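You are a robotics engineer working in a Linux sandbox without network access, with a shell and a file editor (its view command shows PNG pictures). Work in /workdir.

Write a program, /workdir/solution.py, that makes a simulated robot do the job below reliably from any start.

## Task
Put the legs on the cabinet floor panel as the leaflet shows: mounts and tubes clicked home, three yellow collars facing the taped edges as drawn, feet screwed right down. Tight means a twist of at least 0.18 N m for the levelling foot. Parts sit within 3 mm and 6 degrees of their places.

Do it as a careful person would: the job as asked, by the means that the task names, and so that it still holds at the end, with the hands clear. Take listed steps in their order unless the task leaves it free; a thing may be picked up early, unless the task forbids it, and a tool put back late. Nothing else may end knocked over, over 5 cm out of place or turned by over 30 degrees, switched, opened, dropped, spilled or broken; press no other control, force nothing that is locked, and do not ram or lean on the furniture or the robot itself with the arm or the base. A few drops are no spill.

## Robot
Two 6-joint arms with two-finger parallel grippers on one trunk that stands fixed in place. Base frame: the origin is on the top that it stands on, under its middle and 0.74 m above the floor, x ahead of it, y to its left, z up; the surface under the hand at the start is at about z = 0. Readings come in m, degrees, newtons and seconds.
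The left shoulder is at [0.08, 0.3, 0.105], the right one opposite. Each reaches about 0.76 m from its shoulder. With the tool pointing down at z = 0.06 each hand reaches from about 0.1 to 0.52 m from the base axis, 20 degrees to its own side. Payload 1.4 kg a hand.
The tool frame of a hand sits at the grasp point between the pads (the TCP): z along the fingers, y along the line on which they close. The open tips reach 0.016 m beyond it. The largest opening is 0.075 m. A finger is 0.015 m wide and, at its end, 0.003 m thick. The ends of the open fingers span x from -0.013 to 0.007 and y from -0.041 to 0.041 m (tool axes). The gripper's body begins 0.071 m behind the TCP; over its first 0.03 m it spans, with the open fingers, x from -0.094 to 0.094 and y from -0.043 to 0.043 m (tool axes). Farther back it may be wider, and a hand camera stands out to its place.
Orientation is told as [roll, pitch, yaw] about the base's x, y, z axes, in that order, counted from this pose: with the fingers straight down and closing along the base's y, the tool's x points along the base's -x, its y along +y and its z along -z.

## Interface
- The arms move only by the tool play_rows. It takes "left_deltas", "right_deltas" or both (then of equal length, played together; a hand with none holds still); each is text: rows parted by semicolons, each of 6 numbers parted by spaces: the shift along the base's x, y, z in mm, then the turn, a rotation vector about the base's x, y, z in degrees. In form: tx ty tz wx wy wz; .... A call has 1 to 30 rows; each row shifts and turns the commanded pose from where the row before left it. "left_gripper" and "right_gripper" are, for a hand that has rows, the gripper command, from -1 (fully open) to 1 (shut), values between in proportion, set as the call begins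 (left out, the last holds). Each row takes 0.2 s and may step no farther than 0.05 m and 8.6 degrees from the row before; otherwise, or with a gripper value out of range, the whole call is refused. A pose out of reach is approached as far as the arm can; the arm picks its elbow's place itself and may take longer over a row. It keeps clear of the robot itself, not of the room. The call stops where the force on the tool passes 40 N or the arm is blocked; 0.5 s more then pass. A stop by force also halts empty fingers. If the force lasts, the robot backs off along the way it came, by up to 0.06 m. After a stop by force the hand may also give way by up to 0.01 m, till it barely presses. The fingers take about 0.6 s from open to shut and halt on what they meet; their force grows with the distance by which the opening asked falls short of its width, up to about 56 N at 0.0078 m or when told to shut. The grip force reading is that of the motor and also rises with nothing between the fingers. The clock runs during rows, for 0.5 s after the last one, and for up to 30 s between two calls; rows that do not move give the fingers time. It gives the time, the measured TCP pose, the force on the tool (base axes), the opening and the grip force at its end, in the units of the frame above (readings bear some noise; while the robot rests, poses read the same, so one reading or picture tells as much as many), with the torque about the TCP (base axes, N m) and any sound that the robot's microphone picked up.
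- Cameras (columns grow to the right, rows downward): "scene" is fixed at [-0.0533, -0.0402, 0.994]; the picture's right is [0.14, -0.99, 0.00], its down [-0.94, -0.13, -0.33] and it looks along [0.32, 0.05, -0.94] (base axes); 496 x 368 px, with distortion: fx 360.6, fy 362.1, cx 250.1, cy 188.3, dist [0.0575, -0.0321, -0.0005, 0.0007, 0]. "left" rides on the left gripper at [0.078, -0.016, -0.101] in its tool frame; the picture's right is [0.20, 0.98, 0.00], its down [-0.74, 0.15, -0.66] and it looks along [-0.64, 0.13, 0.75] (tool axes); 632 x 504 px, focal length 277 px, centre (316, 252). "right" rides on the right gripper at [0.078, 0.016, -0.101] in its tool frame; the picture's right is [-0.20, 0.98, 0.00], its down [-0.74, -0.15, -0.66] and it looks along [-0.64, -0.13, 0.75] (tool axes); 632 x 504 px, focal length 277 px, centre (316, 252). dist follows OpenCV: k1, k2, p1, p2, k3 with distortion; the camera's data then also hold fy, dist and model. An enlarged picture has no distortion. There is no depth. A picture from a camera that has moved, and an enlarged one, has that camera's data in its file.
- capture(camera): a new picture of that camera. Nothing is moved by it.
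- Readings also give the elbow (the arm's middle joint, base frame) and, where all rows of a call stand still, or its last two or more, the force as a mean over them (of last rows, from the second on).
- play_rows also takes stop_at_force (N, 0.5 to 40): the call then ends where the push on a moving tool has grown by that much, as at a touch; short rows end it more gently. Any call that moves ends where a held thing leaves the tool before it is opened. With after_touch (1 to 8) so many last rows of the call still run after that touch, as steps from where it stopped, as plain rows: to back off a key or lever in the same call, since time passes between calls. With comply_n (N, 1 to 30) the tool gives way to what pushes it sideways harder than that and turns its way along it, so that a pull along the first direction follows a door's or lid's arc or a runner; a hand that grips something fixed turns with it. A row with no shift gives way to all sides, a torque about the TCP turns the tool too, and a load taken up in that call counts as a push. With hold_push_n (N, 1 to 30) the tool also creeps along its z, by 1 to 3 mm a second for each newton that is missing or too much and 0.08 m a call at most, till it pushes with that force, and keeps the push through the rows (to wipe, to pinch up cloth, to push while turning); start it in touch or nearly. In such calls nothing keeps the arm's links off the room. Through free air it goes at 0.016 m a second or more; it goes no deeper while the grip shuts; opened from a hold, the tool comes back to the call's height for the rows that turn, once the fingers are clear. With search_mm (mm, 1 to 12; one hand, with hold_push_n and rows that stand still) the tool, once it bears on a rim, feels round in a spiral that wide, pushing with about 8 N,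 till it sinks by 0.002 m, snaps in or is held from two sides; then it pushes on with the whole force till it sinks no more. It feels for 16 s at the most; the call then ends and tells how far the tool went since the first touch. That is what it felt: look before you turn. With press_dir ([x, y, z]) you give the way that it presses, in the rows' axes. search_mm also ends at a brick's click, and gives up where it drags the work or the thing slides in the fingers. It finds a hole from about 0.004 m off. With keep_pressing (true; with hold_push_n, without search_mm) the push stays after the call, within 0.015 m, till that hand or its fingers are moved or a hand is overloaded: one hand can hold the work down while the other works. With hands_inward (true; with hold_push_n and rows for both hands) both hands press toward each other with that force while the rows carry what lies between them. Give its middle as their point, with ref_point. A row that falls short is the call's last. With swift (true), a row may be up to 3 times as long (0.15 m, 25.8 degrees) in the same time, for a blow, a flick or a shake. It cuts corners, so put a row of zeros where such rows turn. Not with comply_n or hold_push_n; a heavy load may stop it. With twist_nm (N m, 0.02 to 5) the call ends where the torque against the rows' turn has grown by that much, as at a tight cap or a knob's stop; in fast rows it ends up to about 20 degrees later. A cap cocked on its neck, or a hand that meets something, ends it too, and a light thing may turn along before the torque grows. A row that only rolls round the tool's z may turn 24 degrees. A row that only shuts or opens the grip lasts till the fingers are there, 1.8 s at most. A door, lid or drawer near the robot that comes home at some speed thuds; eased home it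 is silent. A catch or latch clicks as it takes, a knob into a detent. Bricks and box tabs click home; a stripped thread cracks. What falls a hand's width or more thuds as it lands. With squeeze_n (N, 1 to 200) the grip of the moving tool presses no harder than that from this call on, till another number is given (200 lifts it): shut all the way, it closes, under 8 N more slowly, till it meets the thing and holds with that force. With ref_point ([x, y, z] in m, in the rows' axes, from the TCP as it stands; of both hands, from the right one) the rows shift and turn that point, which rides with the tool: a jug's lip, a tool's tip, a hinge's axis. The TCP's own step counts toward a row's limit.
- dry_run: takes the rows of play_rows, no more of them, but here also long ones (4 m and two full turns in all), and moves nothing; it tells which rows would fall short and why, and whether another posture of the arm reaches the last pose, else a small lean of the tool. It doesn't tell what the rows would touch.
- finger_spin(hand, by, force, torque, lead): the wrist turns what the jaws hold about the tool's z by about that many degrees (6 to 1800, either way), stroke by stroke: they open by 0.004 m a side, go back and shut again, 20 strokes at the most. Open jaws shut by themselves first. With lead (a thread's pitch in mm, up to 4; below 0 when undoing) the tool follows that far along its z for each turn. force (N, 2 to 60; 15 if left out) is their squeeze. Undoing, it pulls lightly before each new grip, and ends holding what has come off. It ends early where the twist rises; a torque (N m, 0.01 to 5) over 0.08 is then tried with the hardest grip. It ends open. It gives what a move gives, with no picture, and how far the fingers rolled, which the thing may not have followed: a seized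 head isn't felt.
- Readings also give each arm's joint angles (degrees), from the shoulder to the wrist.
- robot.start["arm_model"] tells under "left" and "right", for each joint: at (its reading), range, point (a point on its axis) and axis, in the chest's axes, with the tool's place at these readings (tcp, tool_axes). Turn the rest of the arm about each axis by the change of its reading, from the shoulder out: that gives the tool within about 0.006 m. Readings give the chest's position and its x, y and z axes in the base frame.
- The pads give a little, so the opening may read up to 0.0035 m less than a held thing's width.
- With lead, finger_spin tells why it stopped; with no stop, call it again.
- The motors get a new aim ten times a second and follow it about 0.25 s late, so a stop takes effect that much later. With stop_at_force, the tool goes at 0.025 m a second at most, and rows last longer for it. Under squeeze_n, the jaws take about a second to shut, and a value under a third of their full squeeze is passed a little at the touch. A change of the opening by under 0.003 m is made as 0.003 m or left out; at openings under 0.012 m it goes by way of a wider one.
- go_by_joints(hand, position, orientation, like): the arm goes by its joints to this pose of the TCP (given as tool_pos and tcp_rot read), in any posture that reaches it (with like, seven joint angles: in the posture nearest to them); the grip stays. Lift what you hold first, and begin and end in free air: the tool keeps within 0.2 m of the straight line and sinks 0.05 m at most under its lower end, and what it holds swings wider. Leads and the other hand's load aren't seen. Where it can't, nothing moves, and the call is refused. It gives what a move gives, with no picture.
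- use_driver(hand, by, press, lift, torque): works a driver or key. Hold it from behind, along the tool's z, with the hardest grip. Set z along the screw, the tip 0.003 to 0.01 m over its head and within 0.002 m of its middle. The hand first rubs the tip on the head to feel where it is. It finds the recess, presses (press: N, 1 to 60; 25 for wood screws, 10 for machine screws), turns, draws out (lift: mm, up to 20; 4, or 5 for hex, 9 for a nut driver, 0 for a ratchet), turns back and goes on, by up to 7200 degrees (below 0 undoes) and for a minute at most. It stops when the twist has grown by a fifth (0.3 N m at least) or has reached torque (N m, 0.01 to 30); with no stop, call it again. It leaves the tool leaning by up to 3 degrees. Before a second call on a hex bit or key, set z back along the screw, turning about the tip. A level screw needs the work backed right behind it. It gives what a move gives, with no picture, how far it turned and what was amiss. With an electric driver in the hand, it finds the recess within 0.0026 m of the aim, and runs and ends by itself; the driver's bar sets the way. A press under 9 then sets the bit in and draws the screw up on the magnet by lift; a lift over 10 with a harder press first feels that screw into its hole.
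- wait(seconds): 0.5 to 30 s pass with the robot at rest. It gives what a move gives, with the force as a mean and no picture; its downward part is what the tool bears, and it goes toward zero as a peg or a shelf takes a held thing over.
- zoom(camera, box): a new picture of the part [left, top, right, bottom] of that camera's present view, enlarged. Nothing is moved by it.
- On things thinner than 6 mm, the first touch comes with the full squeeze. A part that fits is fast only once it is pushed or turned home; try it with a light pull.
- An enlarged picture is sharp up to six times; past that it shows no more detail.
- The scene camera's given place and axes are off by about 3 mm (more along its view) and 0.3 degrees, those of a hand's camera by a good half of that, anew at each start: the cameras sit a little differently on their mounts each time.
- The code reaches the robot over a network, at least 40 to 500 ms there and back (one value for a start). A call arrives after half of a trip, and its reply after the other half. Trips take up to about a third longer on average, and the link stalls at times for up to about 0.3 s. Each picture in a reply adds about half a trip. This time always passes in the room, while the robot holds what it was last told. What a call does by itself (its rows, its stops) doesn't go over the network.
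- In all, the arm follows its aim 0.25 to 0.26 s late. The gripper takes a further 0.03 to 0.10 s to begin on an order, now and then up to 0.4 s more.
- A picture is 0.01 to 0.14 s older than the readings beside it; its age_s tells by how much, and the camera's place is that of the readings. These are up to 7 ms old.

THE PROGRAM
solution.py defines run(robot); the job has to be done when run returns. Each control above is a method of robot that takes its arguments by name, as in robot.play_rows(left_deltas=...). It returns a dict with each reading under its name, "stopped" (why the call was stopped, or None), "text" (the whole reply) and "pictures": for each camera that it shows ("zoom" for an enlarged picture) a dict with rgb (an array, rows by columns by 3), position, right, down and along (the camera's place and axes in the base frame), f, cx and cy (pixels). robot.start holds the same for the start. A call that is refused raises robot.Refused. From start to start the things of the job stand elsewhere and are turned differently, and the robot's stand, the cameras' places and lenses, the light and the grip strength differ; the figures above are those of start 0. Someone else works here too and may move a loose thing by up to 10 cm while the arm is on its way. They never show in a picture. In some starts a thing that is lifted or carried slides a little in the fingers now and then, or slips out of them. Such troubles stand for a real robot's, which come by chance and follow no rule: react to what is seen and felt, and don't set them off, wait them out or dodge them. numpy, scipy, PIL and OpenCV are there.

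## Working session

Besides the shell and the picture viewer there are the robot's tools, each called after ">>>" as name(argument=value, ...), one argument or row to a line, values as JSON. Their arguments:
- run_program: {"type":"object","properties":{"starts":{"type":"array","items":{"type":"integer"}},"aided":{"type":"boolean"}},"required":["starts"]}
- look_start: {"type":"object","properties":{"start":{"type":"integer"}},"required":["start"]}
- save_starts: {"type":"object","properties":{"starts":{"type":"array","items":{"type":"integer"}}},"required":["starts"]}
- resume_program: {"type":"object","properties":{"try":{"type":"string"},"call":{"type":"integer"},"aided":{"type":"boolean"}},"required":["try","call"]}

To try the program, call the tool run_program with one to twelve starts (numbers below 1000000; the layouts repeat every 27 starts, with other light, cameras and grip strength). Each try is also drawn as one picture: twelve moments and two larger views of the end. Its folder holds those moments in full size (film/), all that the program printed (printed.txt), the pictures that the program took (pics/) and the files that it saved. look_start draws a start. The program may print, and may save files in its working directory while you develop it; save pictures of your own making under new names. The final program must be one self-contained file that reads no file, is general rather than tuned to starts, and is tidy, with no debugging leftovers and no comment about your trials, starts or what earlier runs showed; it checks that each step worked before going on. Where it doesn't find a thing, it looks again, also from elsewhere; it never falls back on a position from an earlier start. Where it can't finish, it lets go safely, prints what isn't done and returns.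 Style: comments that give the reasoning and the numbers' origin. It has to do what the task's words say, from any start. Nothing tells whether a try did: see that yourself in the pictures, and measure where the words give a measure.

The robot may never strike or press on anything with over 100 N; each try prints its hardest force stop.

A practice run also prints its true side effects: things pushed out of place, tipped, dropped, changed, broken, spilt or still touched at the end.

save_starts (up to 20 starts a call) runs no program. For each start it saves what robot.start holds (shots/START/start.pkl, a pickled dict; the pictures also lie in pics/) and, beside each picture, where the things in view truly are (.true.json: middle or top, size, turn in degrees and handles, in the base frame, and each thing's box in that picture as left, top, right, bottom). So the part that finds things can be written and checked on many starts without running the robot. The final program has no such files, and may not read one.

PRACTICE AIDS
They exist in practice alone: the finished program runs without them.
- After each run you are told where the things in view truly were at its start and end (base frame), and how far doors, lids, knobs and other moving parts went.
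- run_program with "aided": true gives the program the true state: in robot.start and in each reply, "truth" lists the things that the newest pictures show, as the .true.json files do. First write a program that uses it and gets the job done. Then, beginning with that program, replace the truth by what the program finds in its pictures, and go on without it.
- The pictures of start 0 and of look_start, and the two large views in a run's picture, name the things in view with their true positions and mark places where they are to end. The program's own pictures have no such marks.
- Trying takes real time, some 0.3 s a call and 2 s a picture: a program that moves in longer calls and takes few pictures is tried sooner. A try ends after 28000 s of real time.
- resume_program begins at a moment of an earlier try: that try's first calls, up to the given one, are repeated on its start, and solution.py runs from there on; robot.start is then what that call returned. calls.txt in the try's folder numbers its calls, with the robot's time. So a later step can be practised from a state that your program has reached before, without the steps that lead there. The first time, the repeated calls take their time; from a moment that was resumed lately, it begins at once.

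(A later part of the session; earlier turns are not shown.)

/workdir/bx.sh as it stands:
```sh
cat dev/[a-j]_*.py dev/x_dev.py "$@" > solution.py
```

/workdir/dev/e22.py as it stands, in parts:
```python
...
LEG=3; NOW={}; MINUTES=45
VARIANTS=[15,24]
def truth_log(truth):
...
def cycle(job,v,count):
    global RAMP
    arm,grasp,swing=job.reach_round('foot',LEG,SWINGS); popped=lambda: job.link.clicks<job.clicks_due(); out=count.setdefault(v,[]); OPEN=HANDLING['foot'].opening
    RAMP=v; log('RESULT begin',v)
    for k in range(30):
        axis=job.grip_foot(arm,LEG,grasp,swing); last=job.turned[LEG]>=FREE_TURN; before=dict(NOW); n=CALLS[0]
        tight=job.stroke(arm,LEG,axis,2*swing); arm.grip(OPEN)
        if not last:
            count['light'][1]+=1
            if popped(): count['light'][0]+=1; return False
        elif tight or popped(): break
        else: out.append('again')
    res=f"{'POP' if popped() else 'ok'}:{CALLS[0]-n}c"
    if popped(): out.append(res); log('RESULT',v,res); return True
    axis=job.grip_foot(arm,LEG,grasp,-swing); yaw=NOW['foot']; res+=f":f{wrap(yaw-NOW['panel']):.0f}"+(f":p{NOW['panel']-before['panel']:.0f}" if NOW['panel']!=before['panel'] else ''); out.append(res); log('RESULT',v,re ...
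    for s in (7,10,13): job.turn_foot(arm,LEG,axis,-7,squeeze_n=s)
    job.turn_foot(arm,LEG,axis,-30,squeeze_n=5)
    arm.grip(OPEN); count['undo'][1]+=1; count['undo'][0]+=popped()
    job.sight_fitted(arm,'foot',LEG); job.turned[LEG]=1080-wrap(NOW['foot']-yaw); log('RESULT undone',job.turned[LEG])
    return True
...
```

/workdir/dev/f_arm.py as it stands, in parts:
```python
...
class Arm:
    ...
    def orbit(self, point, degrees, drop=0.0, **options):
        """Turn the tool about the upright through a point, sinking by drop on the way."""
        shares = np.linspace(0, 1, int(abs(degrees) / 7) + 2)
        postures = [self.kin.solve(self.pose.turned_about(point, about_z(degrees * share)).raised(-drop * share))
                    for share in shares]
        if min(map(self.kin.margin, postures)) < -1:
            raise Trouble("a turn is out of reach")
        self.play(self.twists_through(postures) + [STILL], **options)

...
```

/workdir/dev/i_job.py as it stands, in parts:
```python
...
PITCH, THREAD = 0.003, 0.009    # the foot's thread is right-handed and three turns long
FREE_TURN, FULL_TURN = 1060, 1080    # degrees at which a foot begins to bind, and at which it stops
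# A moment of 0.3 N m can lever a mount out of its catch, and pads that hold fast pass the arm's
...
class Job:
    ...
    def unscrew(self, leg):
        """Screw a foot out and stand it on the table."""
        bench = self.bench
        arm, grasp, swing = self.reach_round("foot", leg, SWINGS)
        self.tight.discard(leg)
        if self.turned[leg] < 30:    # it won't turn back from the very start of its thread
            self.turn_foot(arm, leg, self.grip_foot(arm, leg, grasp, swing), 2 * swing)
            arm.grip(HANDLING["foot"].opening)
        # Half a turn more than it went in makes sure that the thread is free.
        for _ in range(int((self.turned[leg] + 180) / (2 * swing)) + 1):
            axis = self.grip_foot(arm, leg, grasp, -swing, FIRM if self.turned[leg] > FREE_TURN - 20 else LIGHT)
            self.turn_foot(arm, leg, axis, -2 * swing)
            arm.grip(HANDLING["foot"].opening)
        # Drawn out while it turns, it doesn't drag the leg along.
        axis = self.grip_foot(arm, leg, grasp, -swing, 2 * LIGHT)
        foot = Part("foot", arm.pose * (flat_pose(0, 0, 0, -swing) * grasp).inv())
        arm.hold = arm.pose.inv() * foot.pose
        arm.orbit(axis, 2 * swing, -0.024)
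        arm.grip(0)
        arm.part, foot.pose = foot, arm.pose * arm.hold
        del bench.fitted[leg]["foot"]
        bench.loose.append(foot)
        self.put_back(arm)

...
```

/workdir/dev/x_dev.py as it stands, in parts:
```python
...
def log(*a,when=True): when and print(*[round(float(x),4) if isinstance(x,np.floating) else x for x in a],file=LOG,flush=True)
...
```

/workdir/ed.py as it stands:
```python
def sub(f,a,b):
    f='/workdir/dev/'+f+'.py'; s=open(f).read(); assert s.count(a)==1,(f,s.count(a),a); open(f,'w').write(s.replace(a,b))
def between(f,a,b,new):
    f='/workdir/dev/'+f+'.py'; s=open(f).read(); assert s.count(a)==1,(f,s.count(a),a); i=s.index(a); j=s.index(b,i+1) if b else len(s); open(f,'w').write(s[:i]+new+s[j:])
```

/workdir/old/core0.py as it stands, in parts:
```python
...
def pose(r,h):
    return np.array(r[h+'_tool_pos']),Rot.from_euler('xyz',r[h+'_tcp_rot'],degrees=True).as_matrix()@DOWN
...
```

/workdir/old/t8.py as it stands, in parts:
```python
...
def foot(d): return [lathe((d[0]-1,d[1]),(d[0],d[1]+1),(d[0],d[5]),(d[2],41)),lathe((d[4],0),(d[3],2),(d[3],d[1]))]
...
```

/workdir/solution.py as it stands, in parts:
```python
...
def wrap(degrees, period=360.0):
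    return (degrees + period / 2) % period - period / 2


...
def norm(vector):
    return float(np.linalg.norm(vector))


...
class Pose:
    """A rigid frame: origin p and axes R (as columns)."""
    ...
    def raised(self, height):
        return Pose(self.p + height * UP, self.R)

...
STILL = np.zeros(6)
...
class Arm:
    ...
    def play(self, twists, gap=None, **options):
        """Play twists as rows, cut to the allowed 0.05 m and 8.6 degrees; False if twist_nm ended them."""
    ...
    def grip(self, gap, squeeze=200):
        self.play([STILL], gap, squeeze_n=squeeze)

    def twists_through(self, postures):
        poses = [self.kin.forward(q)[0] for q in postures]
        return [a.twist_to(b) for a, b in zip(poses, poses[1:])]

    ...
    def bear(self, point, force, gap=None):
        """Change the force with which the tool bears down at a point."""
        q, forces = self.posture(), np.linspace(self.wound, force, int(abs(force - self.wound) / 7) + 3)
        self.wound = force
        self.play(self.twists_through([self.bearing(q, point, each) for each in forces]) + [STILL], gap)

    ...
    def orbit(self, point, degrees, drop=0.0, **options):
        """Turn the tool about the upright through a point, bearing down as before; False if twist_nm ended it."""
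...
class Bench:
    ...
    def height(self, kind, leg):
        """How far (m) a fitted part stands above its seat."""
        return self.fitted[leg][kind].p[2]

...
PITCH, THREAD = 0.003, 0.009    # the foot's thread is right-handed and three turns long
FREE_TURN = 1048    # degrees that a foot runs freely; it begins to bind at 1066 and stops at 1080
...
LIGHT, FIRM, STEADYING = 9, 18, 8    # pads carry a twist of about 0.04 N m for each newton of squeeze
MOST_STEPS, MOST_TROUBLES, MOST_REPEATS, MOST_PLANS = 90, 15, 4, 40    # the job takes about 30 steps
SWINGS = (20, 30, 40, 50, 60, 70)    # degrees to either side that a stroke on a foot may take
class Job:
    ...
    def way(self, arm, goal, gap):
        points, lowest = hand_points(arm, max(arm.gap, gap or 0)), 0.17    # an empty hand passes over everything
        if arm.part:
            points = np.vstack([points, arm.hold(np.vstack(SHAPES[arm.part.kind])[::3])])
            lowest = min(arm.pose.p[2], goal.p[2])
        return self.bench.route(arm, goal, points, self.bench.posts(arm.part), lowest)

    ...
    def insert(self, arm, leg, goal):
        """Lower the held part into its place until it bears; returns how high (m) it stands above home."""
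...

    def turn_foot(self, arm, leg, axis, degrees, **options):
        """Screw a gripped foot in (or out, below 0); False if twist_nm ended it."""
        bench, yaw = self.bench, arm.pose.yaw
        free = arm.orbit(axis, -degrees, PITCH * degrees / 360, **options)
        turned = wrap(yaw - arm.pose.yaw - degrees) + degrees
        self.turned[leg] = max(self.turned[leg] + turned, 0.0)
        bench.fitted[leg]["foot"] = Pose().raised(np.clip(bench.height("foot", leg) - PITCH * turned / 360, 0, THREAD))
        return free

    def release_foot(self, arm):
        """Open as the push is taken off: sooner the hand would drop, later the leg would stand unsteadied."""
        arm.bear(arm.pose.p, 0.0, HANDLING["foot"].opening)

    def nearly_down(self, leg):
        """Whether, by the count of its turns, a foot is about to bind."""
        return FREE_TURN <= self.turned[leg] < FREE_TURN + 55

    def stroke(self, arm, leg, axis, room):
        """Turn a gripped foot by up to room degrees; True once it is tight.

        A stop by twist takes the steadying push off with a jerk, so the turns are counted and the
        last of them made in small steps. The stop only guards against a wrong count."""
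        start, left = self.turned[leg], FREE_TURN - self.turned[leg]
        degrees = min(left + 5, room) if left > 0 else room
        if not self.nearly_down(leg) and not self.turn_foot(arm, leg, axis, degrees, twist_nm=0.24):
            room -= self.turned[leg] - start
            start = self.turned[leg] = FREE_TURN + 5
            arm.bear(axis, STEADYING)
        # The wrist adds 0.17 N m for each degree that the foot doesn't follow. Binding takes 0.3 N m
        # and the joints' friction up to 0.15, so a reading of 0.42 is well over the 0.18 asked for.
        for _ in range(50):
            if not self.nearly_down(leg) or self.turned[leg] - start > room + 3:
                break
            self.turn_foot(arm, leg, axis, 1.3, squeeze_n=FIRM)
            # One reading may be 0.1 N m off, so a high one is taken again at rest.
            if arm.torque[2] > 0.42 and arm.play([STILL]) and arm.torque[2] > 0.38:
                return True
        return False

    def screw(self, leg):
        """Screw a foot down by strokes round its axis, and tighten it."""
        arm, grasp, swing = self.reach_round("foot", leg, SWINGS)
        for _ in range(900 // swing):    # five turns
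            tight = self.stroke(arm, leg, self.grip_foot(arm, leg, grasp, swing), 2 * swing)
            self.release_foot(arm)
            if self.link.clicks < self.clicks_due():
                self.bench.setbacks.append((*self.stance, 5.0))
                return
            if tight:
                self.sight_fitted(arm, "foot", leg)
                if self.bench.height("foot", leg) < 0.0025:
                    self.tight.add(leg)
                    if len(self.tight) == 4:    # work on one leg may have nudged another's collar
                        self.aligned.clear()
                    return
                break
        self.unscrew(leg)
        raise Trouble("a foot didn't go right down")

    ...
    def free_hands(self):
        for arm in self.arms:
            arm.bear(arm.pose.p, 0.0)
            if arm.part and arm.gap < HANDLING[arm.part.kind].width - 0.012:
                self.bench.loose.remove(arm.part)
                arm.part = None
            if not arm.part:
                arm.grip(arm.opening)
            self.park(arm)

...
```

```bash
cd /workdir && cat > /tmp/p3.py <<'EOF'
import sys; sys.path.insert(0,'/workdir')
from ed import *
sub('f_arm','''through a point, sinking by drop on the way."""''','''through a point as it sinks by drop; False if twist_nm ended it."""''')
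sub('f_arm','        self.play(self.twists_through(postures) + [STILL], **options)','        return self.play(self.twists_through(postures) + [STILL], **options)')
between('i_job','FREE_TURN, FULL_TURN = ','MOST_STEPS, MOST_TROUBLES','''FREE_TURN = 1062    # degrees that a foot runs freely; then it binds, and at 1080 it stops
# A moment of 0.3 N m can lever a mount out of its catch, and pads that hold fast pass the arm's
# errors on to it. So a foot is never squeezed (N) much harder than turning it takes.
LIGHT, FIRM = 4, 19    # pads carry a twist of about 0.03 N m for each newton of squeeze
RAMP = 0.5
''')
between('i_job','    def turn_foot(self','    def screw(self','''    def turn_foot(self, arm, leg, axis, degrees, **options):
        """Screw a gripped foot in (or out, below 0) and count its turns; False if twist_nm ended it."""
        bench, yaw = self.bench, arm.pose.yaw
        free = arm.orbit(axis, -degrees, PITCH * degrees / 360, **options)
        turned = wrap(yaw - arm.pose.yaw - degrees) + degrees
        self.turned[leg] = max(self.turned[leg] + turned, 0.0)
        bench.fitted[leg]["foot"] = Pose().raised(np.clip(bench.height("foot", leg) - PITCH * turned / 360, 0, THREAD))
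        log('      turn', round(turned, 1), round(self.turned[leg]), options, arm.force, arm.torque, 1000 * (arm.pose.p - axis), self.link.clicks)
        return free

    def stroke(self, arm, leg, axis, room):
        """Turn a gripped foot by up to room degrees; True once it is tight.

        A stop by twist comes late and with a jerk, so the turns are counted and the last of them
        made in small steps. The stop only serves where the pads have slipped and the count is wrong."""
        start, left = self.turned[leg], FREE_TURN - self.turned[leg]
        if left + 25 > room:    # the tightening is left to a stroke that has room for all of it
            self.turn_foot(arm, leg, axis, min(left - 10, room))
            return False
        if left < -80:
            arm.grip(0, FIRM)
            if not self.turn_foot(arm, leg, axis, room, twist_nm=0.24):
                self.turned[leg] = FREE_TURN + 18
            return False
        if left > 0:
            self.turn_foot(arm, leg, axis, left)
        begun = arm.pose.p
        for _ in range(36):
            squeeze = np.clip(LIGHT + 1 + RAMP * (self.turned[leg] - FREE_TURN) / 1.3, LIGHT, FIRM)
            self.turn_foot(arm, leg, axis, 1.3, squeeze_n=float(squeeze))
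            # Binding takes 0.25 N m and the joints' friction adds up to 0.15, so 0.42 is well over the
            # 0.18 asked for. One reading may be 0.1 N m off, so a high one is taken again at rest.
            if arm.torque[2] > 0.42 and arm.play([STILL]) and arm.torque[2] > 0.38:
                log('      tight', round(squeeze, 1), arm.torque[2])
                return True
            # Where only one pad slips, the hand would walk off the foot.
            if self.turned[leg] - start > room + 3 or norm(arm.pose.p - begun) > 0.004:
                break
        return False

''')
sub('i_job','FIRM if self.turned[leg] > FREE_TURN - 20 else LIGHT)','FIRM if self.turned[leg] > FREE_TURN - 90 else 2 * LIGHT)')
sub('i_job','''            arm.bear(arm.pose.p, 0.0)
            if arm.part and''','''            with contextlib.suppress(Trouble):    # time for the fingers to shut, if a part has left them
                arm.play([STILL] * 3)
            if arm.part and''')
EOF
python3 /tmp/p3.py && python3 - <<'EOF'
s=open('/workdir/dev/e22.py').read()
s=s.replace("VARIANTS=[15,24]","VARIANTS=[.5,.35]").replace("last=job.turned[LEG]>=FREE_TURN;","last=FREE_TURN-job.turned[LEG]+25<=2*swing;")
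s=s.replace("""    for s in (7,10,13): job.turn_foot(arm,LEG,axis,-7,squeeze_n=s)
    job.turn_foot(arm,LEG,axis,-30,squeeze_n=5)
""","""    for s in (8,10,12,12,12,12,11,10): job.turn_foot(arm,LEG,axis,-2.5,squeeze_n=s)
    job.turn_foot(arm,LEG,axis,-random.uniform(10,70),squeeze_n=5)
""")
s=s.replace("""res=f"{'POP' if popped() else 'ok'}:{CALLS[0]-n}c\"""","""res=f"{'POP' if popped() else 'ok'}:{CALLS[0]-n}\"""")
open('/workdir/dev/e23.py','w').write(s)
EOF
sh bx.sh dev/e23.py && python3 -c "import ast;ast.parse(open('solution.py').read())"
```

```text
(no output)
```

>>> run_program(
  starts=[201,146],
  aided=true,
)

```text
start 201: the program ran to its end; ended at 2353 s after 1843 calls; force stops 0; side effects: none; picture: runs/074_start201/film.png
truly, at the start (base frame, m): cabinet floor panel middle [0.302, 0.138, 0.009], turned -92.0 degrees; plinth collar middle [0.489, 0.236, 0.012], turned -93.0 degrees; plinth collar middle [0.392, 0.32, 0.012], turned -124.0 degrees; plinth collar middle [0.431, 0.429, 0.012], turned 32.0 degrees; leg mount middle [0.194, 0.351, 0.018], turned -99.0 degrees; leg tube middle [0.37, -0.047, 0.052], turned -93.0 degrees; levelling foot middle [0.217, -0.046, 0.021], turned -95.0 degrees; leg tube middle [0.377, -0.149, 0.052], turned -106.0 degrees; levelling foot middle [0.166, -0.126, 0.021], turned -78.0 degrees; leg mount middle [0.297, 0.35, 0.018], turned -112.0 degrees; leg tube middle [0.494, -0.058, 0.052], turned -104.0 degrees; levelling foot middle [0.295, -0.046, 0.021], turned -97.0 degrees; leg mount middle [0.32, 0.453, 0.018], turned -100.0 degrees; leg tube middle [0.478, -0.169, 0.052], turned -72.0 degrees; levelling foot middle [0.282, -0.148, 0.021], turned -65.0 degrees; black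 hob breaker middle [0.345, -0.314, 0.037], turned -90.0 degrees
truly, at the end (base frame, m): cabinet floor panel middle [0.295, 0.144, 0.009], turned -94.0 degrees; plinth collar middle [0.489, 0.236, 0.012], turned -93.0 degrees; plinth collar middle [0.392, 0.32, 0.012], turned -124.0 degrees; plinth collar middle [0.431, 0.429, 0.012], turned 32.0 degrees; leg mount middle [0.194, 0.351, 0.018], turned -99.0 degrees; leg tube middle [0.215, 0.242, 0.074], turned -61.0 degrees; levelling foot middle [0.217, -0.046, 0.021], turned -95.0 degrees; leg mount middle [0.153, 0.447, 0.018], turned -119.0 degrees; leg tube middle [0.377, -0.149, 0.052], turned -106.0 degrees; levelling foot middle [0.166, -0.126, 0.021], turned -78.0 degrees; leg mount middle [0.215, 0.242, 0.027], turned -92.0 degrees; leg tube middle [0.494, -0.058, 0.052], turned -104.0 degrees; levelling foot middle [0.215, 0.242, 0.121], turned 4.0 degrees; leg mount middle [0.32, 0.453, 0.018], turned -100.0 degrees; leg tube middle [0.478, -0.169, 0.052], turned -72.0 degrees; levelling foot middle [0.282, -0.148, 0.021], turned -65.0 degrees
light 0 10
undo 0 27
0.5 ok:28:f26 ok:29:f26 ok:24:f27:p-1 ok:23:f27 ok:33:f26 ok:28:f26 ok:30:f28 ok:25:f28 ok:26:f28 ok:30:f28 ok:29:f28 ok:28:f28 ok:30:f27 ok:22:f28
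0.35 again ok:7:f26 ok:38:f26 ok:41:f27:p-1 ok:34:f27 again ok:7:f27 ok:32:f27:p-1 ok:30:f28 ok:34:f28 ok:35:f28 ok:29:f28 ok:32:f28 ok:31:f28 ok:35:f28

start 146: the program ran to its end; ended at 2348 s after 1940 calls; force stops 0; side effects: none; picture: runs/074_start146/film.png
truly, at the start (base frame, m): cabinet floor panel middle [0.288, 0.131, 0.009], turned -90.0 degrees; plinth collar middle [0.391, 0.344, 0.012], turned -68.0 degrees; plinth collar middle [0.479, 0.439, 0.012], turned -132.0 degrees; plinth collar middle [0.488, 0.32, 0.012], turned -17.0 degrees; leg mount middle [0.168, 0.323, 0.018], turned -83.0 degrees; leg tube middle [0.381, -0.041, 0.052], turned -98.0 degrees; levelling foot middle [0.084, 0.054, 0.021], turned -86.0 degrees; leg mount middle [0.202, 0.435, 0.018], turned -119.0 degrees; leg tube middle [0.38, -0.109, 0.052], turned -108.0 degrees; levelling foot middle [0.165, -0.108, 0.021], turned -63.0 degrees; leg mount middle [0.304, 0.321, 0.018], turned -63.0 degrees; leg tube middle [0.474, 0.011, 0.052], turned -115.0 degrees; levelling foot middle [0.279, -0.052, 0.021], turned -86.0 degrees; leg mount middle [0.325, 0.43, 0.018], turned -82.0 degrees; leg tube middle [0.473, -0.151, 0.052], turned -81.0 degrees; levelling foot middle [0.261, -0.134, 0.021], turned -104.0 degrees
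truly, at the end (base frame, m): cabinet floor panel middle [0.276, 0.145, 0.009], turned -95.0 degrees; plinth collar middle [0.391, 0.344, 0.012], turned -68.0 degrees; plinth collar middle [0.479, 0.439, 0.012], turned -132.0 degrees; plinth collar middle [0.488, 0.32, 0.012], turned -17.0 degrees; leg mount middle [0.168, 0.323, 0.018], turned -83.0 degrees; leg tube middle [0.198, 0.245, 0.074], turned -54.0 degrees; levelling foot middle [0.084, 0.054, 0.021], turned -86.0 degrees; leg mount middle [0.202, 0.435, 0.018], turned -119.0 degrees; leg tube middle [0.38, -0.109, 0.052], turned -108.0 degrees; levelling foot middle [0.198, 0.245, 0.121], turned 56.0 degrees; leg mount middle [0.198, 0.245, 0.027], turned -95.0 degrees; leg tube middle [0.474, 0.011, 0.052], turned -115.0 degrees; levelling foot middle [0.279, -0.052, 0.021], turned -86.0 degrees; leg mount middle [0.325, 0.43, 0.018], turned -82.0 degrees; leg tube middle [0.473, -0.151, 0.052], turned -81.0 degrees; levelling foot middle [0.261, -0.134, 0.021], turned -104.0 degrees
light 0 10
undo 0 29
0.5 ok:27:f73 ok:32:f74:p-1 ok:32:f73 ok:24:f73 ok:33:f74 ok:30:f73 ok:32:f73 ok:24:f73 ok:27:f73 ok:32:f74:p-1 ok:23:f74:p-1 ok:27:f74 ok:24:f73 ok:29:f74:p-1 ok:26:f74
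0.35 ok:31:f73 ok:33:f73 ok:32:f73 ok:36:f74:p-1 ok:33:f74:p-1 ok:31:f74:p-1 ok:36:f73 ok:33:f73 again ok:6:f74:p-1 ok:38:f73 ok:30:f74:p-1 ok:31:f73 ok:35:f73 ok:30:f74
```

```bash
cd /workdir && ls dev old && cat dev/i_job.py
```

```text
dev:
a_geom.py
b_kin.py
c_holes.py
d_fit.py
e0.py
e1.py
e10.py
e11.py
e12.py
e13.py
e14.py
e15.py
e16.py
e17.py
e18.py
e19.py
e2.py
e20.py
e21.py
e22.py
e23.py
e3.py
e4.py
e5.py
e6.py
e7.py
e70.py
e71.py
e8.py
e9.py
e_parts.py
f_arm.py
g_survey.py
h_plan.py
i_job.py
r.py
x_dev.py

old:
cal.py
core0.py
dev_0200
dev_0305
dev_0900
dev_1005
dev_1100
dev_1500
dev_1630
dev_1740
dev_2030
dev_2050
dev_2340
e1.py
e10.py
e11.py
e2.py
e3.py
e4.py
e5.py
e6.py
e7.py
e8.py
e9.py
final_0305.py
kin0.py
t1.py
t10.py
t11.py
t2.py
t3.py
t4.py
t5.py
t6.py
t7.py
t8.py
t9.py
x_arm.py


# ---- The job ----

TALLEST = 0.11    # a tube, with a little to spare
# Looks at the panel's holes: m back and aside from its middle, height, turn and lean. They
# spread as widely as the work on the panel does, so that the fitted errors hold there.
PANEL_LOOKS = [(0.1, 0, 0.2, 0, 12), (0.08, 0.06, 0.17, -35, 10), (0.02, 0.09, 0.19, -55, 25), (0, 0, 0.22, 0, 25),
               (0.03, -0.09, 0.19, 55, 25), (0.08, -0.06, 0.17, 35, 10), (0.12, 0, 0.15, 0, 0), (0.05, 0, 0.15, 0, 30)]
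# Looks round the table (the TCP's azimuth, outward, and distance from the arm's stand; the tool's
# turn), chosen so that the cameras' fields cover each side twice. The second round is for when
# something is still missing, and asks less of a find.
SURVEY_ROUNDS = [(1.25, [(-75, 0.21, 60), (-30, 0.25, 60), (-15, 0.21, 60), (-15, 0.21, 0), (0, 0.21, -60)]),
                 (1.08, [(-30, 0.25, -90), (-30, 0.25, -60), (0, 0.25, -60), (-5, 0.38, 0), (-35, 0.4, 0),
                         (-15, 0.25, 30), (0, 0.21, 60)])]
# Aims (mm, along and across the camera's view) for a part that is to drop in. The view is
# least sure along itself, and the chamfers take up a good millimetre. Each (0, 0) begins with a new look.
AIMS = [(0, 0), (1.5, 0), (-1.5, 0), (0, 0), (0, 1.5), (0, -1.5), (3, 0), (-3, 0),
        (0, 0), (2, 2), (-2, -2), (2, -2), (-2, 2)]
PITCH, THREAD = 0.003, 0.009    # the foot's thread is right-handed and three turns long
FREE_TURN = 1062    # degrees that a foot runs freely; then it binds, and at 1080 it stops
# A moment of 0.3 N m can lever a mount out of its catch, and pads that hold fast pass the arm's
# errors on to it. So a foot is never squeezed (N) much harder than turning it takes.
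LIGHT, FIRM = 4, 19    # pads carry a twist of about 0.03 N m for each newton of squeeze
RAMP = 0.5
MOST_STEPS, MOST_TROUBLES, MOST_REPEATS, MOST_PLANS = 150, 15, 4, 40    # the job takes about 30 steps
SWINGS = (20, 30, 40, 50, 60, 70)    # degrees to either side that a stroke on a foot may take


class Job:
    def __init__(self, robot):
        self.link = Link(robot)
        self.arms = [Arm(self.link, side, robot.start) for side in ("left", "right")]
        self.bench = Bench(flat_pose(0.32, 0.09, PANEL_TOP))    # only where the search begins: in both hands' reach
        self.bench.clutter += TALLEST
        self.turned = [0.0] * 4    # the degrees by which each foot has been screwed in
        self.tight, self.aligned = set(), set()    # legs whose foot is tight, whose collar was seen to be right
        self.prepared, self.last_leg = False, 0
        self.stance = None    # (arm's side, tool pose) that is being gone for
        self.repeats = 0      # how often the present step has met with its last trouble
        self.doubts = set()   # what couldn't be put right, to be told at the end

    # Getting about

    def way(self, arm, goal, gap):
        points, lowest = hand_points(arm, max(arm.gap, gap or 0)), 0.17    # an empty hand passes over everything
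        if arm.part:
            points = np.vstack([points, arm.hold(np.vstack(SHAPES[arm.part.kind])[::3])])
            lowest = min(arm.pose.p[2], goal.p[2])
        return self.bench.route(arm, goal, points, self.bench.posts(arm.part), lowest)

    def travel(self, arm, goal, gap=None):
        """Go up, across and down to a pose; the fingers take the gap on the way across."""
        route = self.way(arm, goal, gap)
        if route is None:
            raise Trouble("there is no clear way")
        rise, across, fall = route
        arm.follow(rise)
        arm.follow(across, gap)
        if fall:
            arm.settle(arm.kin.true_pose(across[-1]), 0.004)
            arm.follow(fall)

    def park(self, arm):
        pose = tool_pose(PARKED * [1, arm.outward, 1], 8 * arm.outward, 22)
        if norm(arm.pose.p - pose.p) > 0.04:
            self.travel(arm, pose)

    def take_turn(self, arm):
        for other in self.arms:
            if other is not arm:
                self.park(other)

    def gets_to(self, arm, pose, rise):
        """Make room for an arm and ask the robot whether it can take a stance; if not, plans leave that out."""
        self.take_turn(arm)
        if arm.would_reach(pose, rise):
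            return True
        self.bench.setbacks.append((arm.side, pose, 30.0))
        return False

    # Looking

    def visit(self, stations, most):
        """Take an empty hand to one (arm, pose) after another, so far as it can get there; yields the arm."""
        possible = ((arm, pose) for arm, pose in stations if not arm.part
                    and self.bench.has_room(arm, arm.within_reach(pose)) and self.way(arm, pose, FULL_GAP))
        for arm, pose in itertools.islice(possible, most):
            self.take_turn(arm)
            self.travel(arm, pose, FULL_GAP)
            yield arm

    def over_panel(self, arm, back, aside, height, turn, lean):
        middle = self.bench.panel.p
        azimuth, farther = arm.azimuth(middle), 0.6 * max(norm((middle - arm.kin.base)[:2]) - 0.42, 0)
        return tool_pose(middle + about_z(azimuth) @ [-back - farther, aside, height - PANEL_TOP], azimuth + turn, lean)

    def look(self, arm, points=None):
        view = arm.look(points)
        view.hidden |= cover(view, [solid for other in self.arms if other is not arm for solid in other.links()], 3)
        return view

    def find_panel(self):
        """Find the bare panel, to some 0.02 m while the arms' errors are unknown."""
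        for arm in self.visit([(arm, self.over_panel(arm, *look)) for arm in self.arms for look in PANEL_LOOKS], 12):
            view = self.look(arm)
            panel = panel_in(view, self.bench.panel)
            save('find', view)
            if panel is not None:
                log('   found', 1000 * panel.p, round(panel.yaw, 1))
                self.bench.panel = panel
                return
        raise Trouble("the panel isn't to be seen")

    def find_panel_again(self):
        """Look for the panel, with all that is fitted to it, up to 0.12 m from where it was."""
        bench = self.bench
        for arm in self.visit([(arm, self.over_panel(arm, *look)) for look in PANEL_LOOKS for arm in self.arms], 4):
            view = self.look(arm)
            fits = (panel_near(view, bench.pieces(), bench.panel, reach) for reach in (0.006, 0.12))
            pose, share, _ = best_of(fits, 0.7)
            log('   panel again', pose.p * 1000, round(pose.yaw, 1), round(share, 2))
            save('again', view, fits=[(solids, pose) for _, solids in bench.pieces()])
            if share > 0.55:
                bench.panel = flat_pose(*pose.p[:2], PANEL_TOP, pose.yaw)
                return

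    def calibrate(self, arm):
        """Learn an arm's errors from pictures of the panel's holes; returns those pictures.

        The left arm comes first and fixes the frame that all else is measured in."""
        bench, taken, shots = self.bench, [], []

        def add_shot(view, q, direction, reach):
            view.pose = arm.kin.correction(q, direction) * view.given * arm.kin.camera_seat()
            match = match_holes(view, bench.panel, reach)
            if match:
                shots.append((q, direction, view.given, *match))

        self.take_turn(arm)
        for pose in filter(None, (bench.roomy(arm, self.over_panel(arm, *look)) for look in PANEL_LOOKS)):
            arm.follow(arm.between(arm.posture(), arm.within_reach(pose)))
            taken.append((self.look(arm), arm.q, arm.direction))
            add_shot(*taken[-1], 0.06)
            if len(shots) == 1:
                arm.kin.calibrate(shots)
                arm.note(arm.reply)
        # With the errors roughly known, the holes are found in the pictures that failed at first.
        for _ in range(2):
            if shots:
                misfits = arm.kin.calibrate(shots)
            if arm.side == "left":
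                panel = arm.kin.anchor() * bench.panel
                bench.panel = flat_pose(*panel.p[:2], PANEL_TOP, panel.yaw)
            shots.clear()
            for shot in taken:
                add_shot(*shot, 0.03)
        arm.note(arm.reply)
        if len(shots) < 4:
            raise Trouble(f"the {arm.side} camera doesn't make out the holes")
        log('cal', arm.side, misfits, arm.kin.errors[22:25] * 1000, 'panel', 1000 * bench.panel.p, round(bench.panel.yaw, 2), 'stand', 1000 * arm.kin.errors[16:19], np.degrees(arm.kin.errors[19:22]))
        save('shots' + arm.side, None, shots=[(q, d, g.p, g.R, s.p, s.R, w) for q, d, g, s, w in shots])
        return [view for view, _, _ in taken]

    def survey(self, views=()):
        """Find the loose parts and map what else is on the table."""
        bench, views, known = self.bench, list(views), self.bench.loose if self.prepared else None
        wanted, fitted = [kind for kind in HANDLING for _ in bench.open_legs(kind)], solids_of(bench.fitted_parts())
        for least, looks in SURVEY_ROUNDS:
            for arm in self.arms:
                self.take_turn(arm)
                for azimuth, distance, turn in looks:
                    point = arm.kin.base * [1, 1, 0] + about_z(azimuth * arm.outward) @ [distance, 0, 0.19]
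                    pose = tool_pose(point, (azimuth + turn) * arm.outward, 0)
                    self.travel(arm, bench.roomy(arm, pose) or pose, FULL_GAP)
                    views.append(self.look(arm))
            bench.edge = max(bench.edge, table_edge(views))
            bench.loose = loose_parts(views, wanted, bench.panel, fitted, known, least)
            log('survey', len(bench.loose), len(wanted), bench.edge, [(p.kind[0], *np.round(p.pose.p * 1000).astype(int).tolist(), *([p.lie, round(p.ground().yaw)] * p.fallen)) for p in bench.loose])
            if len(bench.loose) == len(wanted):
                break
        save_all('survey', views)
        bench.clutter = clutter_heights(views, solids_of(bench.loose) + [bench.panel(PANEL_SHAPE)])

    def sight_panel(self, arm, leg):
        """The panel's pose as this hand sees it near a leg, and the picture.

        What is left of the arm's errors goes into this pose, and so cancels in the next short move."""
        bench, view = self.bench, self.look(arm)
        others, seat = solids_of(bench.loose), bench.seat("mount", leg)
        for spread in (2.0, 5.0):
            freedom = freedom_about(bench.panel, seat, (spread, spread, 1), (0.15, 0.15, 0.4 * spread))
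            pose, share, length = fit_outline([view], bench.pieces(), bench.panel, freedom, others, (0, 1, 5), 0.0003)
            log('   panel', round(share, 2), round(length, 2), 1000 * (pose(LEG_PLACES[leg]) - bench.panel(LEG_PLACES[leg])), round(pose.yaw - bench.panel.yaw, 2))
            save('panel', view, fits=[(solids, pose) for _, solids in bench.pieces()])
            if share > 0.5 and length > 0.15:
                bench.panel = flat_pose(*pose.p[:2], PANEL_TOP, pose.yaw)
                return pose, view
        raise Moved("the panel isn't where it was")

    def sight_held(self, arm):
        """Measure how the part lies in the fingers; it may have slid."""
        part = arm.part
        view = self.look(arm, np.vstack(part.solids()))
        # Against a background of its own colour a part has no edge.
        alike = solids_of(other for other in self.bench.fitted_parts() + self.bench.loose
                          if other is not part and COLOURS[other.kind] == COLOURS[part.kind])

        def fit(spread, sweep):
            freedom = freedom_about(part.pose, arm.pose, (spread, 1.2, spread), (0.7, 1.7 * spread, 0))
            freedom[5] = np.r_[0, 0, 0, part.pose.R[:, 2] * np.radians(2 * spread)]
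            return fit_outline([view], part.pieces(), part.pose, freedom, alike, sweep)

        rows = (0, 2, 4, 5) if part.kind == "collar" else (0, 1, 2, 4)
        pose, share, length = best_of(map(fit, (1.5, 1.5, 3, 4.5), ((), rows, rows, rows)), 0.9)
        log('   held', round(share, 2), round(length, 2), 1000 * (pose.p - part.pose.p) @ arm.pose.R, np.degrees(part.pose.twist_to(pose)[3:]) @ arm.pose.R, 'y', round(1000 * (arm.pose.inv() * pose)([0, 0, HANDLING[part.kind].grasp])[1], 2))
        save('held', view, fits=[(SHAPES[part.kind], pose)])
        if share < 0.4:
            raise Trouble(f"the {part.kind} can't be made out in the fingers")
        if share > 0.8 and not part.fallen:    # the part's axis marks the middle between the pads
            beside = (arm.pose.inv() * pose)([0, 0, HANDLING[part.kind].grasp])[1]
            arm.kin.jaws = arm.kin.jaws.shifted([0, 0.5 * np.clip(beside, -0.003, 0.003), 0])
            arm.note(arm.reply)
        part.pose, arm.hold = pose, arm.pose.inv() * pose

    def sight_loose(self, arm, part):
        """Measure a part from close by, and see that the others are still in their places."""
        bench, view = self.bench, self.look(arm)
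        everything = bench.loose + bench.fitted_parts()
        others = solids_of(other for other in everything if other is not part)
        freedom = freedom_about(part.pose, part.ground(), (3.5, 3.5, 1.5), (0.3, 2 if part.fallen else 0.3, 5))
        pose, share, length = best_of((fit_outline([view], part.pieces(), part.pose, freedom, others, sweep, 0.0002)
                                       for sweep in ((0, 1, 5), (), (0, 1))), 0.9)
        log('   loose', round(share, 2), round(length, 2), 1000 * (pose.p - part.pose.p), round(pose.yaw - part.pose.yaw, 1))
        save('loose', view, fits=[(SHAPES[part.kind], pose)])
        if share < 0.45 or length < 0.05 or is_gone(view, Part(part.kind, pose), others):
            bench.loose.remove(part)
            raise Moved(f"a {part.kind} isn't where it was")
        part.pose = pose
        if self.repeats > 1:    # the check below is misled if looking round keeps finding the part that it misses
            return
        for other in bench.loose:
            if other is not part and is_gone(view, other, solids_of(rest for rest in everything if rest is not other)):
                save('gone', view, fits=[(SHAPES[other.kind], other.pose)])
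                bench.loose.remove(other)
                raise Moved(f"a {other.kind} isn't where it was")

    # Handling

    def pick(self, arm, part, grasp):
        """Take a loose part that the hand hovers over."""
        for _ in range(3):
            arm.settle((part.pose * grasp).raised(HOVER), 0.003)
< truncated lines 333-485 >
...].width) > 0.004:
            raise Trouble(f"the fingers missed a fitted {kind}")
        return pose.p

    def grip_foot(self, arm, leg, grasp, turn, squeeze=LIGHT):
        """Turn the open fingers round a foot by some degrees from a grasp, and grip it there."""
        grasp = flat_pose(0, 0, 0, turn) * grasp
        start = self.bench.pose_of("foot", leg) * grasp
        arm.orbit(arm.pose.p, wrap(start.yaw - arm.pose.yaw), arm.pose.p[2] - start.p[2])
        return self.take_hold(arm, "foot", leg, grasp, squeeze)

    def turn_foot(self, arm, leg, axis, degrees, **options):
        """Screw a gripped foot in (or out, below 0) and count its turns; False if twist_nm ended it."""
        bench, yaw = self.bench, arm.pose.yaw
        free = arm.orbit(axis, -degrees, PITCH * degrees / 360, **options)
        turned = wrap(yaw - arm.pose.yaw - degrees) + degrees
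        self.turned[leg] = max(self.turned[leg] + turned, 0.0)
        bench.fitted[leg]["foot"] = Pose().raised(np.clip(bench.height("foot", leg) - PITCH * turned / 360, 0, THREAD))
        log('      turn', round(turned, 1), round(self.turned[leg]), options, arm.force, arm.torque, 1000 * (arm.pose.p - axis), self.link.clicks)
        return free

    def stroke(self, arm, leg, axis, room):
        """Turn a gripped foot by up to room degrees; True once it is tight.

        A stop by twist comes late and with a jerk, so the turns are counted and the last of them
        made in small steps. The stop only serves where the pads have slipped and the count is wrong."""
        start, left = self.turned[leg], FREE_TURN - self.turned[leg]
        if left + 25 > room:    # the tightening is left to a stroke that has room for all of it
            self.turn_foot(arm, leg, axis, min(left - 10, room))
            return False
        if left < -80:
            arm.grip(0, FIRM)
            if not self.turn_foot(arm, leg, axis, room, twist_nm=0.24):
                self.turned[leg] = FREE_TURN + 18
            return False
        if left > 0:
            self.turn_foot(arm, leg, axis, left)
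        begun = arm.pose.p
        for _ in range(36):
            squeeze = np.clip(LIGHT + 1 + RAMP * (self.turned[leg] - FREE_TURN) / 1.3, LIGHT, FIRM)
            self.turn_foot(arm, leg, axis, 1.3, squeeze_n=float(squeeze))
            # Binding takes 0.25 N m and the joints' friction adds up to 0.15, so 0.42 is well over the
            # 0.18 asked for. One reading may be 0.1 N m off, so a high one is taken again at rest.
            if arm.torque[2] > 0.42 and arm.play([STILL]) and arm.torque[2] > 0.38:
                log('      tight', round(squeeze, 1), arm.torque[2])
                return True
            # Where only one pad slips, the hand would walk off the foot.
            if self.turned[leg] - start > room + 3 or norm(arm.pose.p - begun) > 0.004:
                break
        return False

    def screw(self, leg):
        """Screw a foot down by strokes round its axis, and tighten it."""
        arm, grasp, swing = self.reach_round("foot", leg, SWINGS)
        for _ in range(1300 // swing):    # seven turns
            tight = self.stroke(arm, leg, self.grip_foot(arm, leg, grasp, swing), 2 * swing)
            arm.grip(HANDLING["foot"].opening)
            if self.link.clicks < self.clicks_due():
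                self.bench.setbacks.append((*self.stance, 5.0))
                return
            if tight:
                self.sight_fitted(arm, "foot", leg)
                if self.bench.height("foot", leg) < 0.0025:
                    self.tight.add(leg)
                    if len(self.tight) == 4:    # work on one leg may have nudged another's collar
                        self.aligned.clear()
                    return
                break
        self.unscrew(leg)
        raise Trouble("a foot didn't go right down")

    def unscrew(self, leg):
        """Screw a foot out and stand it on the table."""
        bench = self.bench
        arm, grasp, swing = self.reach_round("foot", leg, SWINGS)
        self.tight.discard(leg)
        if self.turned[leg] < 30:    # it won't turn back from the very start of its thread
            self.turn_foot(arm, leg, self.grip_foot(arm, leg, grasp, swing), 2 * swing)
            arm.grip(HANDLING["foot"].opening)
        # Half a turn more than it went in makes sure that the thread is free.
        for _ in range(int((self.turned[leg] + 180) / (2 * swing)) + 1):
            axis = self.grip_foot(arm, leg, grasp, -swing, FIRM if self.turned[leg] > FREE_TURN - 90 else 2 * LIGHT)
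            self.turn_foot(arm, leg, axis, -2 * swing)
            arm.grip(HANDLING["foot"].opening)
        # Drawn out while it turns, it doesn't drag the leg along.
        axis = self.grip_foot(arm, leg, grasp, -swing, 2 * LIGHT)
        foot = Part("foot", arm.pose * (flat_pose(0, 0, 0, -swing) * grasp).inv())
        arm.hold = arm.pose.inv() * foot.pose
        arm.orbit(axis, 2 * swing, -0.024)
        arm.grip(0)
        arm.part, foot.pose = foot, arm.pose * arm.hold
        del bench.fitted[leg]["foot"]
        bench.loose.append(foot)
        self.put_back(arm)

    def press_leg(self, leg):
        """Press a leg home again. Through a foot the catch doesn't take, so that comes off first."""
        fitted = self.bench.fitted[leg]
        if "foot" in fitted:
            self.unscrew(leg)
        kind = "tube" if "tube" in fitted else "mount"
        arm, grasp, _ = self.reach_round(kind, leg)
        arm.press(self.take_hold(arm, kind, leg, grasp), lambda: self.link.clicks >= self.clicks_due())
        arm.grip(HANDLING[kind].opening)
        for name in fitted:
            fitted[name] = Pose(R=fitted[name].R)

    def secure(self):
        """Press legs until as many catches have been heard to take as there are."""
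        for leg in sorted(range(4), key=lambda leg: (leg != self.last_leg, "foot" in self.bench.fitted[leg])):
            if self.link.clicks < self.clicks_due() and self.bench.fitted[leg]:
                self.press_leg(leg)
        if self.link.clicks < self.clicks_due():
            self.doubts.add("a mount or tube wasn't heard to click home")
        self.link.clicks = self.clicks_due()

    def collar_error(self, leg):
        """Look at a collar from up to three sides; the degrees by which it is turned from its place.

        Its plate shows that best, to about a degree, when it is seen 40 degrees aslant."""
        bench, errors = self.bench, []
        seat = bench.seat("collar", leg)

        def effort(arm, side):
            return norm(seat.p - arm.kin.base) + abs(wrap(arm.azimuth(seat.p) - seat.yaw - 40 * side)) / 200

        stations = [(arm, tool_pose(seat.p * [1, 1, 0] + about_z(azimuth) @ [-0.03, 0, 0.18], azimuth, 20))
                    for arm, side in sorted(itertools.product(self.arms, (1, -1)), key=lambda pair: effort(*pair))
                    for azimuth in seat.yaw + side * np.array([40, 25, 55])]
        for arm in self.visit(stations, 3 + 2 * self.repeats):
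            _, share, error = self.sight_fitted(arm, "collar", leg)
            if share > 0.55:
                errors.append(error)
                if abs(errors[0]) < 2:
                    break
        if not errors:
            raise Trouble("a fitted collar can't be made out")
        return sorted(errors, key=abs)[(len(errors) - 1) // 2]

    def align(self, leg):
        """See that a collar is down and faces its edge, and set it right if it doesn't.

        Of the 6 degrees allowed, 2 go to the measurement; less still before the foot is in the way."""
        bench, error = self.bench, self.collar_error(leg)
        bench.fitted[leg]["collar"] = flat_pose(0, 0, bench.height("collar", leg), error)
        log('   collar', leg, round(error, 1), round(1000 * bench.height("collar", leg), 1))
        if abs(error) < (4 if "foot" in bench.fitted[leg] else 3) and bench.height("collar", leg) < 0.002:
            self.aligned.add(leg)
            return
        if "foot" in bench.fitted[leg]:
            self.unscrew(leg)
        arm, grasp, _ = self.reach_round("collar", leg)
        axis, turn = self.take_hold(arm, "collar", leg, grasp, 20), -np.clip(error, -30, 30)
        arm.press(axis, lambda: arm.force[2] > 5)
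        arm.orbit(axis, turn)
        arm.grip(HANDLING["collar"].opening)
        bench.fitted[leg]["collar"] = flat_pose(0, 0, 0, error + turn)

    # The order of the work

    def carry(self, kind):
        """Fit a part of a kind, or else bring one to where it can be fitted from."""
        for _ in range(MOST_PLANS):
            move = self.bench.next_move(self.arms, kind)
            if move is None or (self.gets_to(move.arm, move.part.pose * move.grasp, HOVER)
                                and self.gets_to(move.arm, move.goal * move.grasp, HANDLING[kind].entry + 0.012)):
                break
            move = None
        if move is None:
            raise Trouble(f"there is no {kind} within reach")
        log('MOVE', kind, move.leg, move.arm.side, round(move.cost, 1), 1000 * move.part.pose.p, 'lean', round(np.degrees(np.arccos(-move.grasp.R[2, 2]))), 't', move.arm.reply['time'], 'plans', _, move.part.lie, 'goal', 1000 * move.goal.p, round(move.goal.tilt))
        self.stance = (move.arm.side, move.part.pose * move.grasp)
        self.travel(move.arm, self.stance[1].raised(HOVER), opening_for(move.part))
        if self.link.clicks < self.clicks_due():    # a catch let go as the hand left it, and that comes first
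            return
        self.pick(move.arm, move.part, move.grasp)
        if move.leg is None:
            self.set_down(move.arm, move.goal)
        else:
            self.fit(move.arm, move.leg, move.goal)
        if move.part.fallen:
            self.survey()

    def wanting(self):
        """What is still to be done, in the leaflet's order: (what is wrong, the remedy, its arguments)."""
        bench = self.bench
        jobs = [("a catch is open", self.secure, ())] if self.link.clicks < self.clicks_due() else []
        for kind in HANDLING:
            if kind == "foot":
                jobs += [("a foot isn't tight", self.screw, (leg,)) for leg in range(4)
                         if "foot" in bench.fitted[leg] and leg not in self.tight]
                jobs += [("a collar isn't checked", self.align, (leg,)) for leg in COLLAR_YAWS
                         if "collar" in bench.fitted[leg] and leg not in self.aligned]
            jobs += [(f"a {kind} isn't fitted", self.carry, (kind,)) for _ in bench.open_legs(kind)]
        return jobs

    def put_back(self, arm):
        """Set the held part down as it lay before, wherever that is easiest."""
        part, bench = arm.part, self.bench
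        self.take_turn(arm)
        points, posts = hand_points(arm, opening_for(part)), bench.posts(part)
        poses = bench.resting_poses(part, part.lie)
        if not poses:
            raise Trouble(f"there is no room for a {part.kind}")
        tools = [pose * arm.hold.inv() for pose in poses]
        costs = [bench.stance_cost(arm, tool, 0.025, points, posts) + bench.regret(arm, tool) for tool in tools]
        self.set_down(arm, poses[int(np.argmin(costs))])

    def free_hands(self):
        for arm in self.arms:
            with contextlib.suppress(Trouble):    # time for the fingers to shut, if a part has left them
                arm.play([STILL] * 3)
            if arm.part and arm.gap < HANDLING[arm.part.kind].width - 0.012:
                self.bench.loose.remove(arm.part)
                arm.part = None
            if not arm.part:
                arm.grip(arm.opening)
            self.park(arm)

    def recover(self):
        """Free the hands and look the table over again."""
        self.free_hands()
        self.find_panel_again()
        for arm in self.arms:
            if arm.part:
                self.put_back(arm)
        self.survey()

    def prepare(self):
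        """Find the panel, learn the arms' errors from it, and find the parts."""
        for arm in self.arms:
            arm.kin.errors = arm.kin.ERROR_MEAN.copy()
            arm.note(arm.reply)
            if norm(arm.read.p - arm.kin.home.p) < 0.02:    # the hands start low among the parts
                arm.line(tool_pose(arm.pose.p + [-0.03, 0, 0.06], 0, 15))
            self.park(arm)
        self.find_panel()
        views = [view for arm in self.arms for view in self.calibrate(arm)]
        panel = self.bench.panel
        self.find_panel_again()
        if norm(self.bench.panel.p - panel.p) > 0.004:
            raise Trouble("the panel was moved")
        self.bench.panel = panel
        self.survey(views)
        self.prepared = True

    def work(self):
        """Take the next wanting step until none is left; after a trouble, look again first."""
        shaken, troubles = False, []
        for _ in range(MOST_STEPS):
            checkpoint(self)
            self.stance = None
            try:
                if not self.prepared:
                    self.prepare()
                elif shaken:
                    self.recover()
                shaken = False
                if not self.wanting():
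                    return
                _, remedy, arguments = self.wanting()[0]
                self.bench.worked_out.clear()
                remedy(*arguments)
                self.repeats = 0
            except Trouble as trouble:
                print(f"Looking again: {trouble}.")
                log('TROUBLE', trouble)
                if self.stance and not isinstance(trouble, Moved):
                    self.bench.setbacks.append((*self.stance, 15.0))
                shaken = True
                troubles.append((str(trouble), len(self.wanting())))
                self.repeats = troubles.count(troubles[-1])
                if len(troubles) > MOST_TROUBLES or self.repeats > MOST_REPEATS:
                    return

    def finish(self):
        """Put down what is held, take the hands clear and tell how the job stands."""
        for arm in self.arms:
            for _ in range(2):
                with contextlib.suppress(Trouble):
                    if arm.part:
                        self.put_back(arm)
            with contextlib.suppress(Trouble):
                if arm.part:    # no good place was found for it, so it goes onto whatever is below
                    arm.sink(0.25)
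            with contextlib.suppress(Trouble):
                if arm.part:
                    self.let_go(arm)
                else:
                    arm.grip(arm.opening)
            with contextlib.suppress(Trouble):
                self.park(arm)
        faults = sorted(self.doubts | {fault for fault, _, _ in self.wanting()})
        if faults:
            print(f"Not done: {'; '.join(faults)}.")
        else:
            print("Done: four legs are clicked home, with their collars and tight feet.")


def run(robot):
    job = Job(robot)
    try:
        job.work()
    finally:
        job.finish()
```

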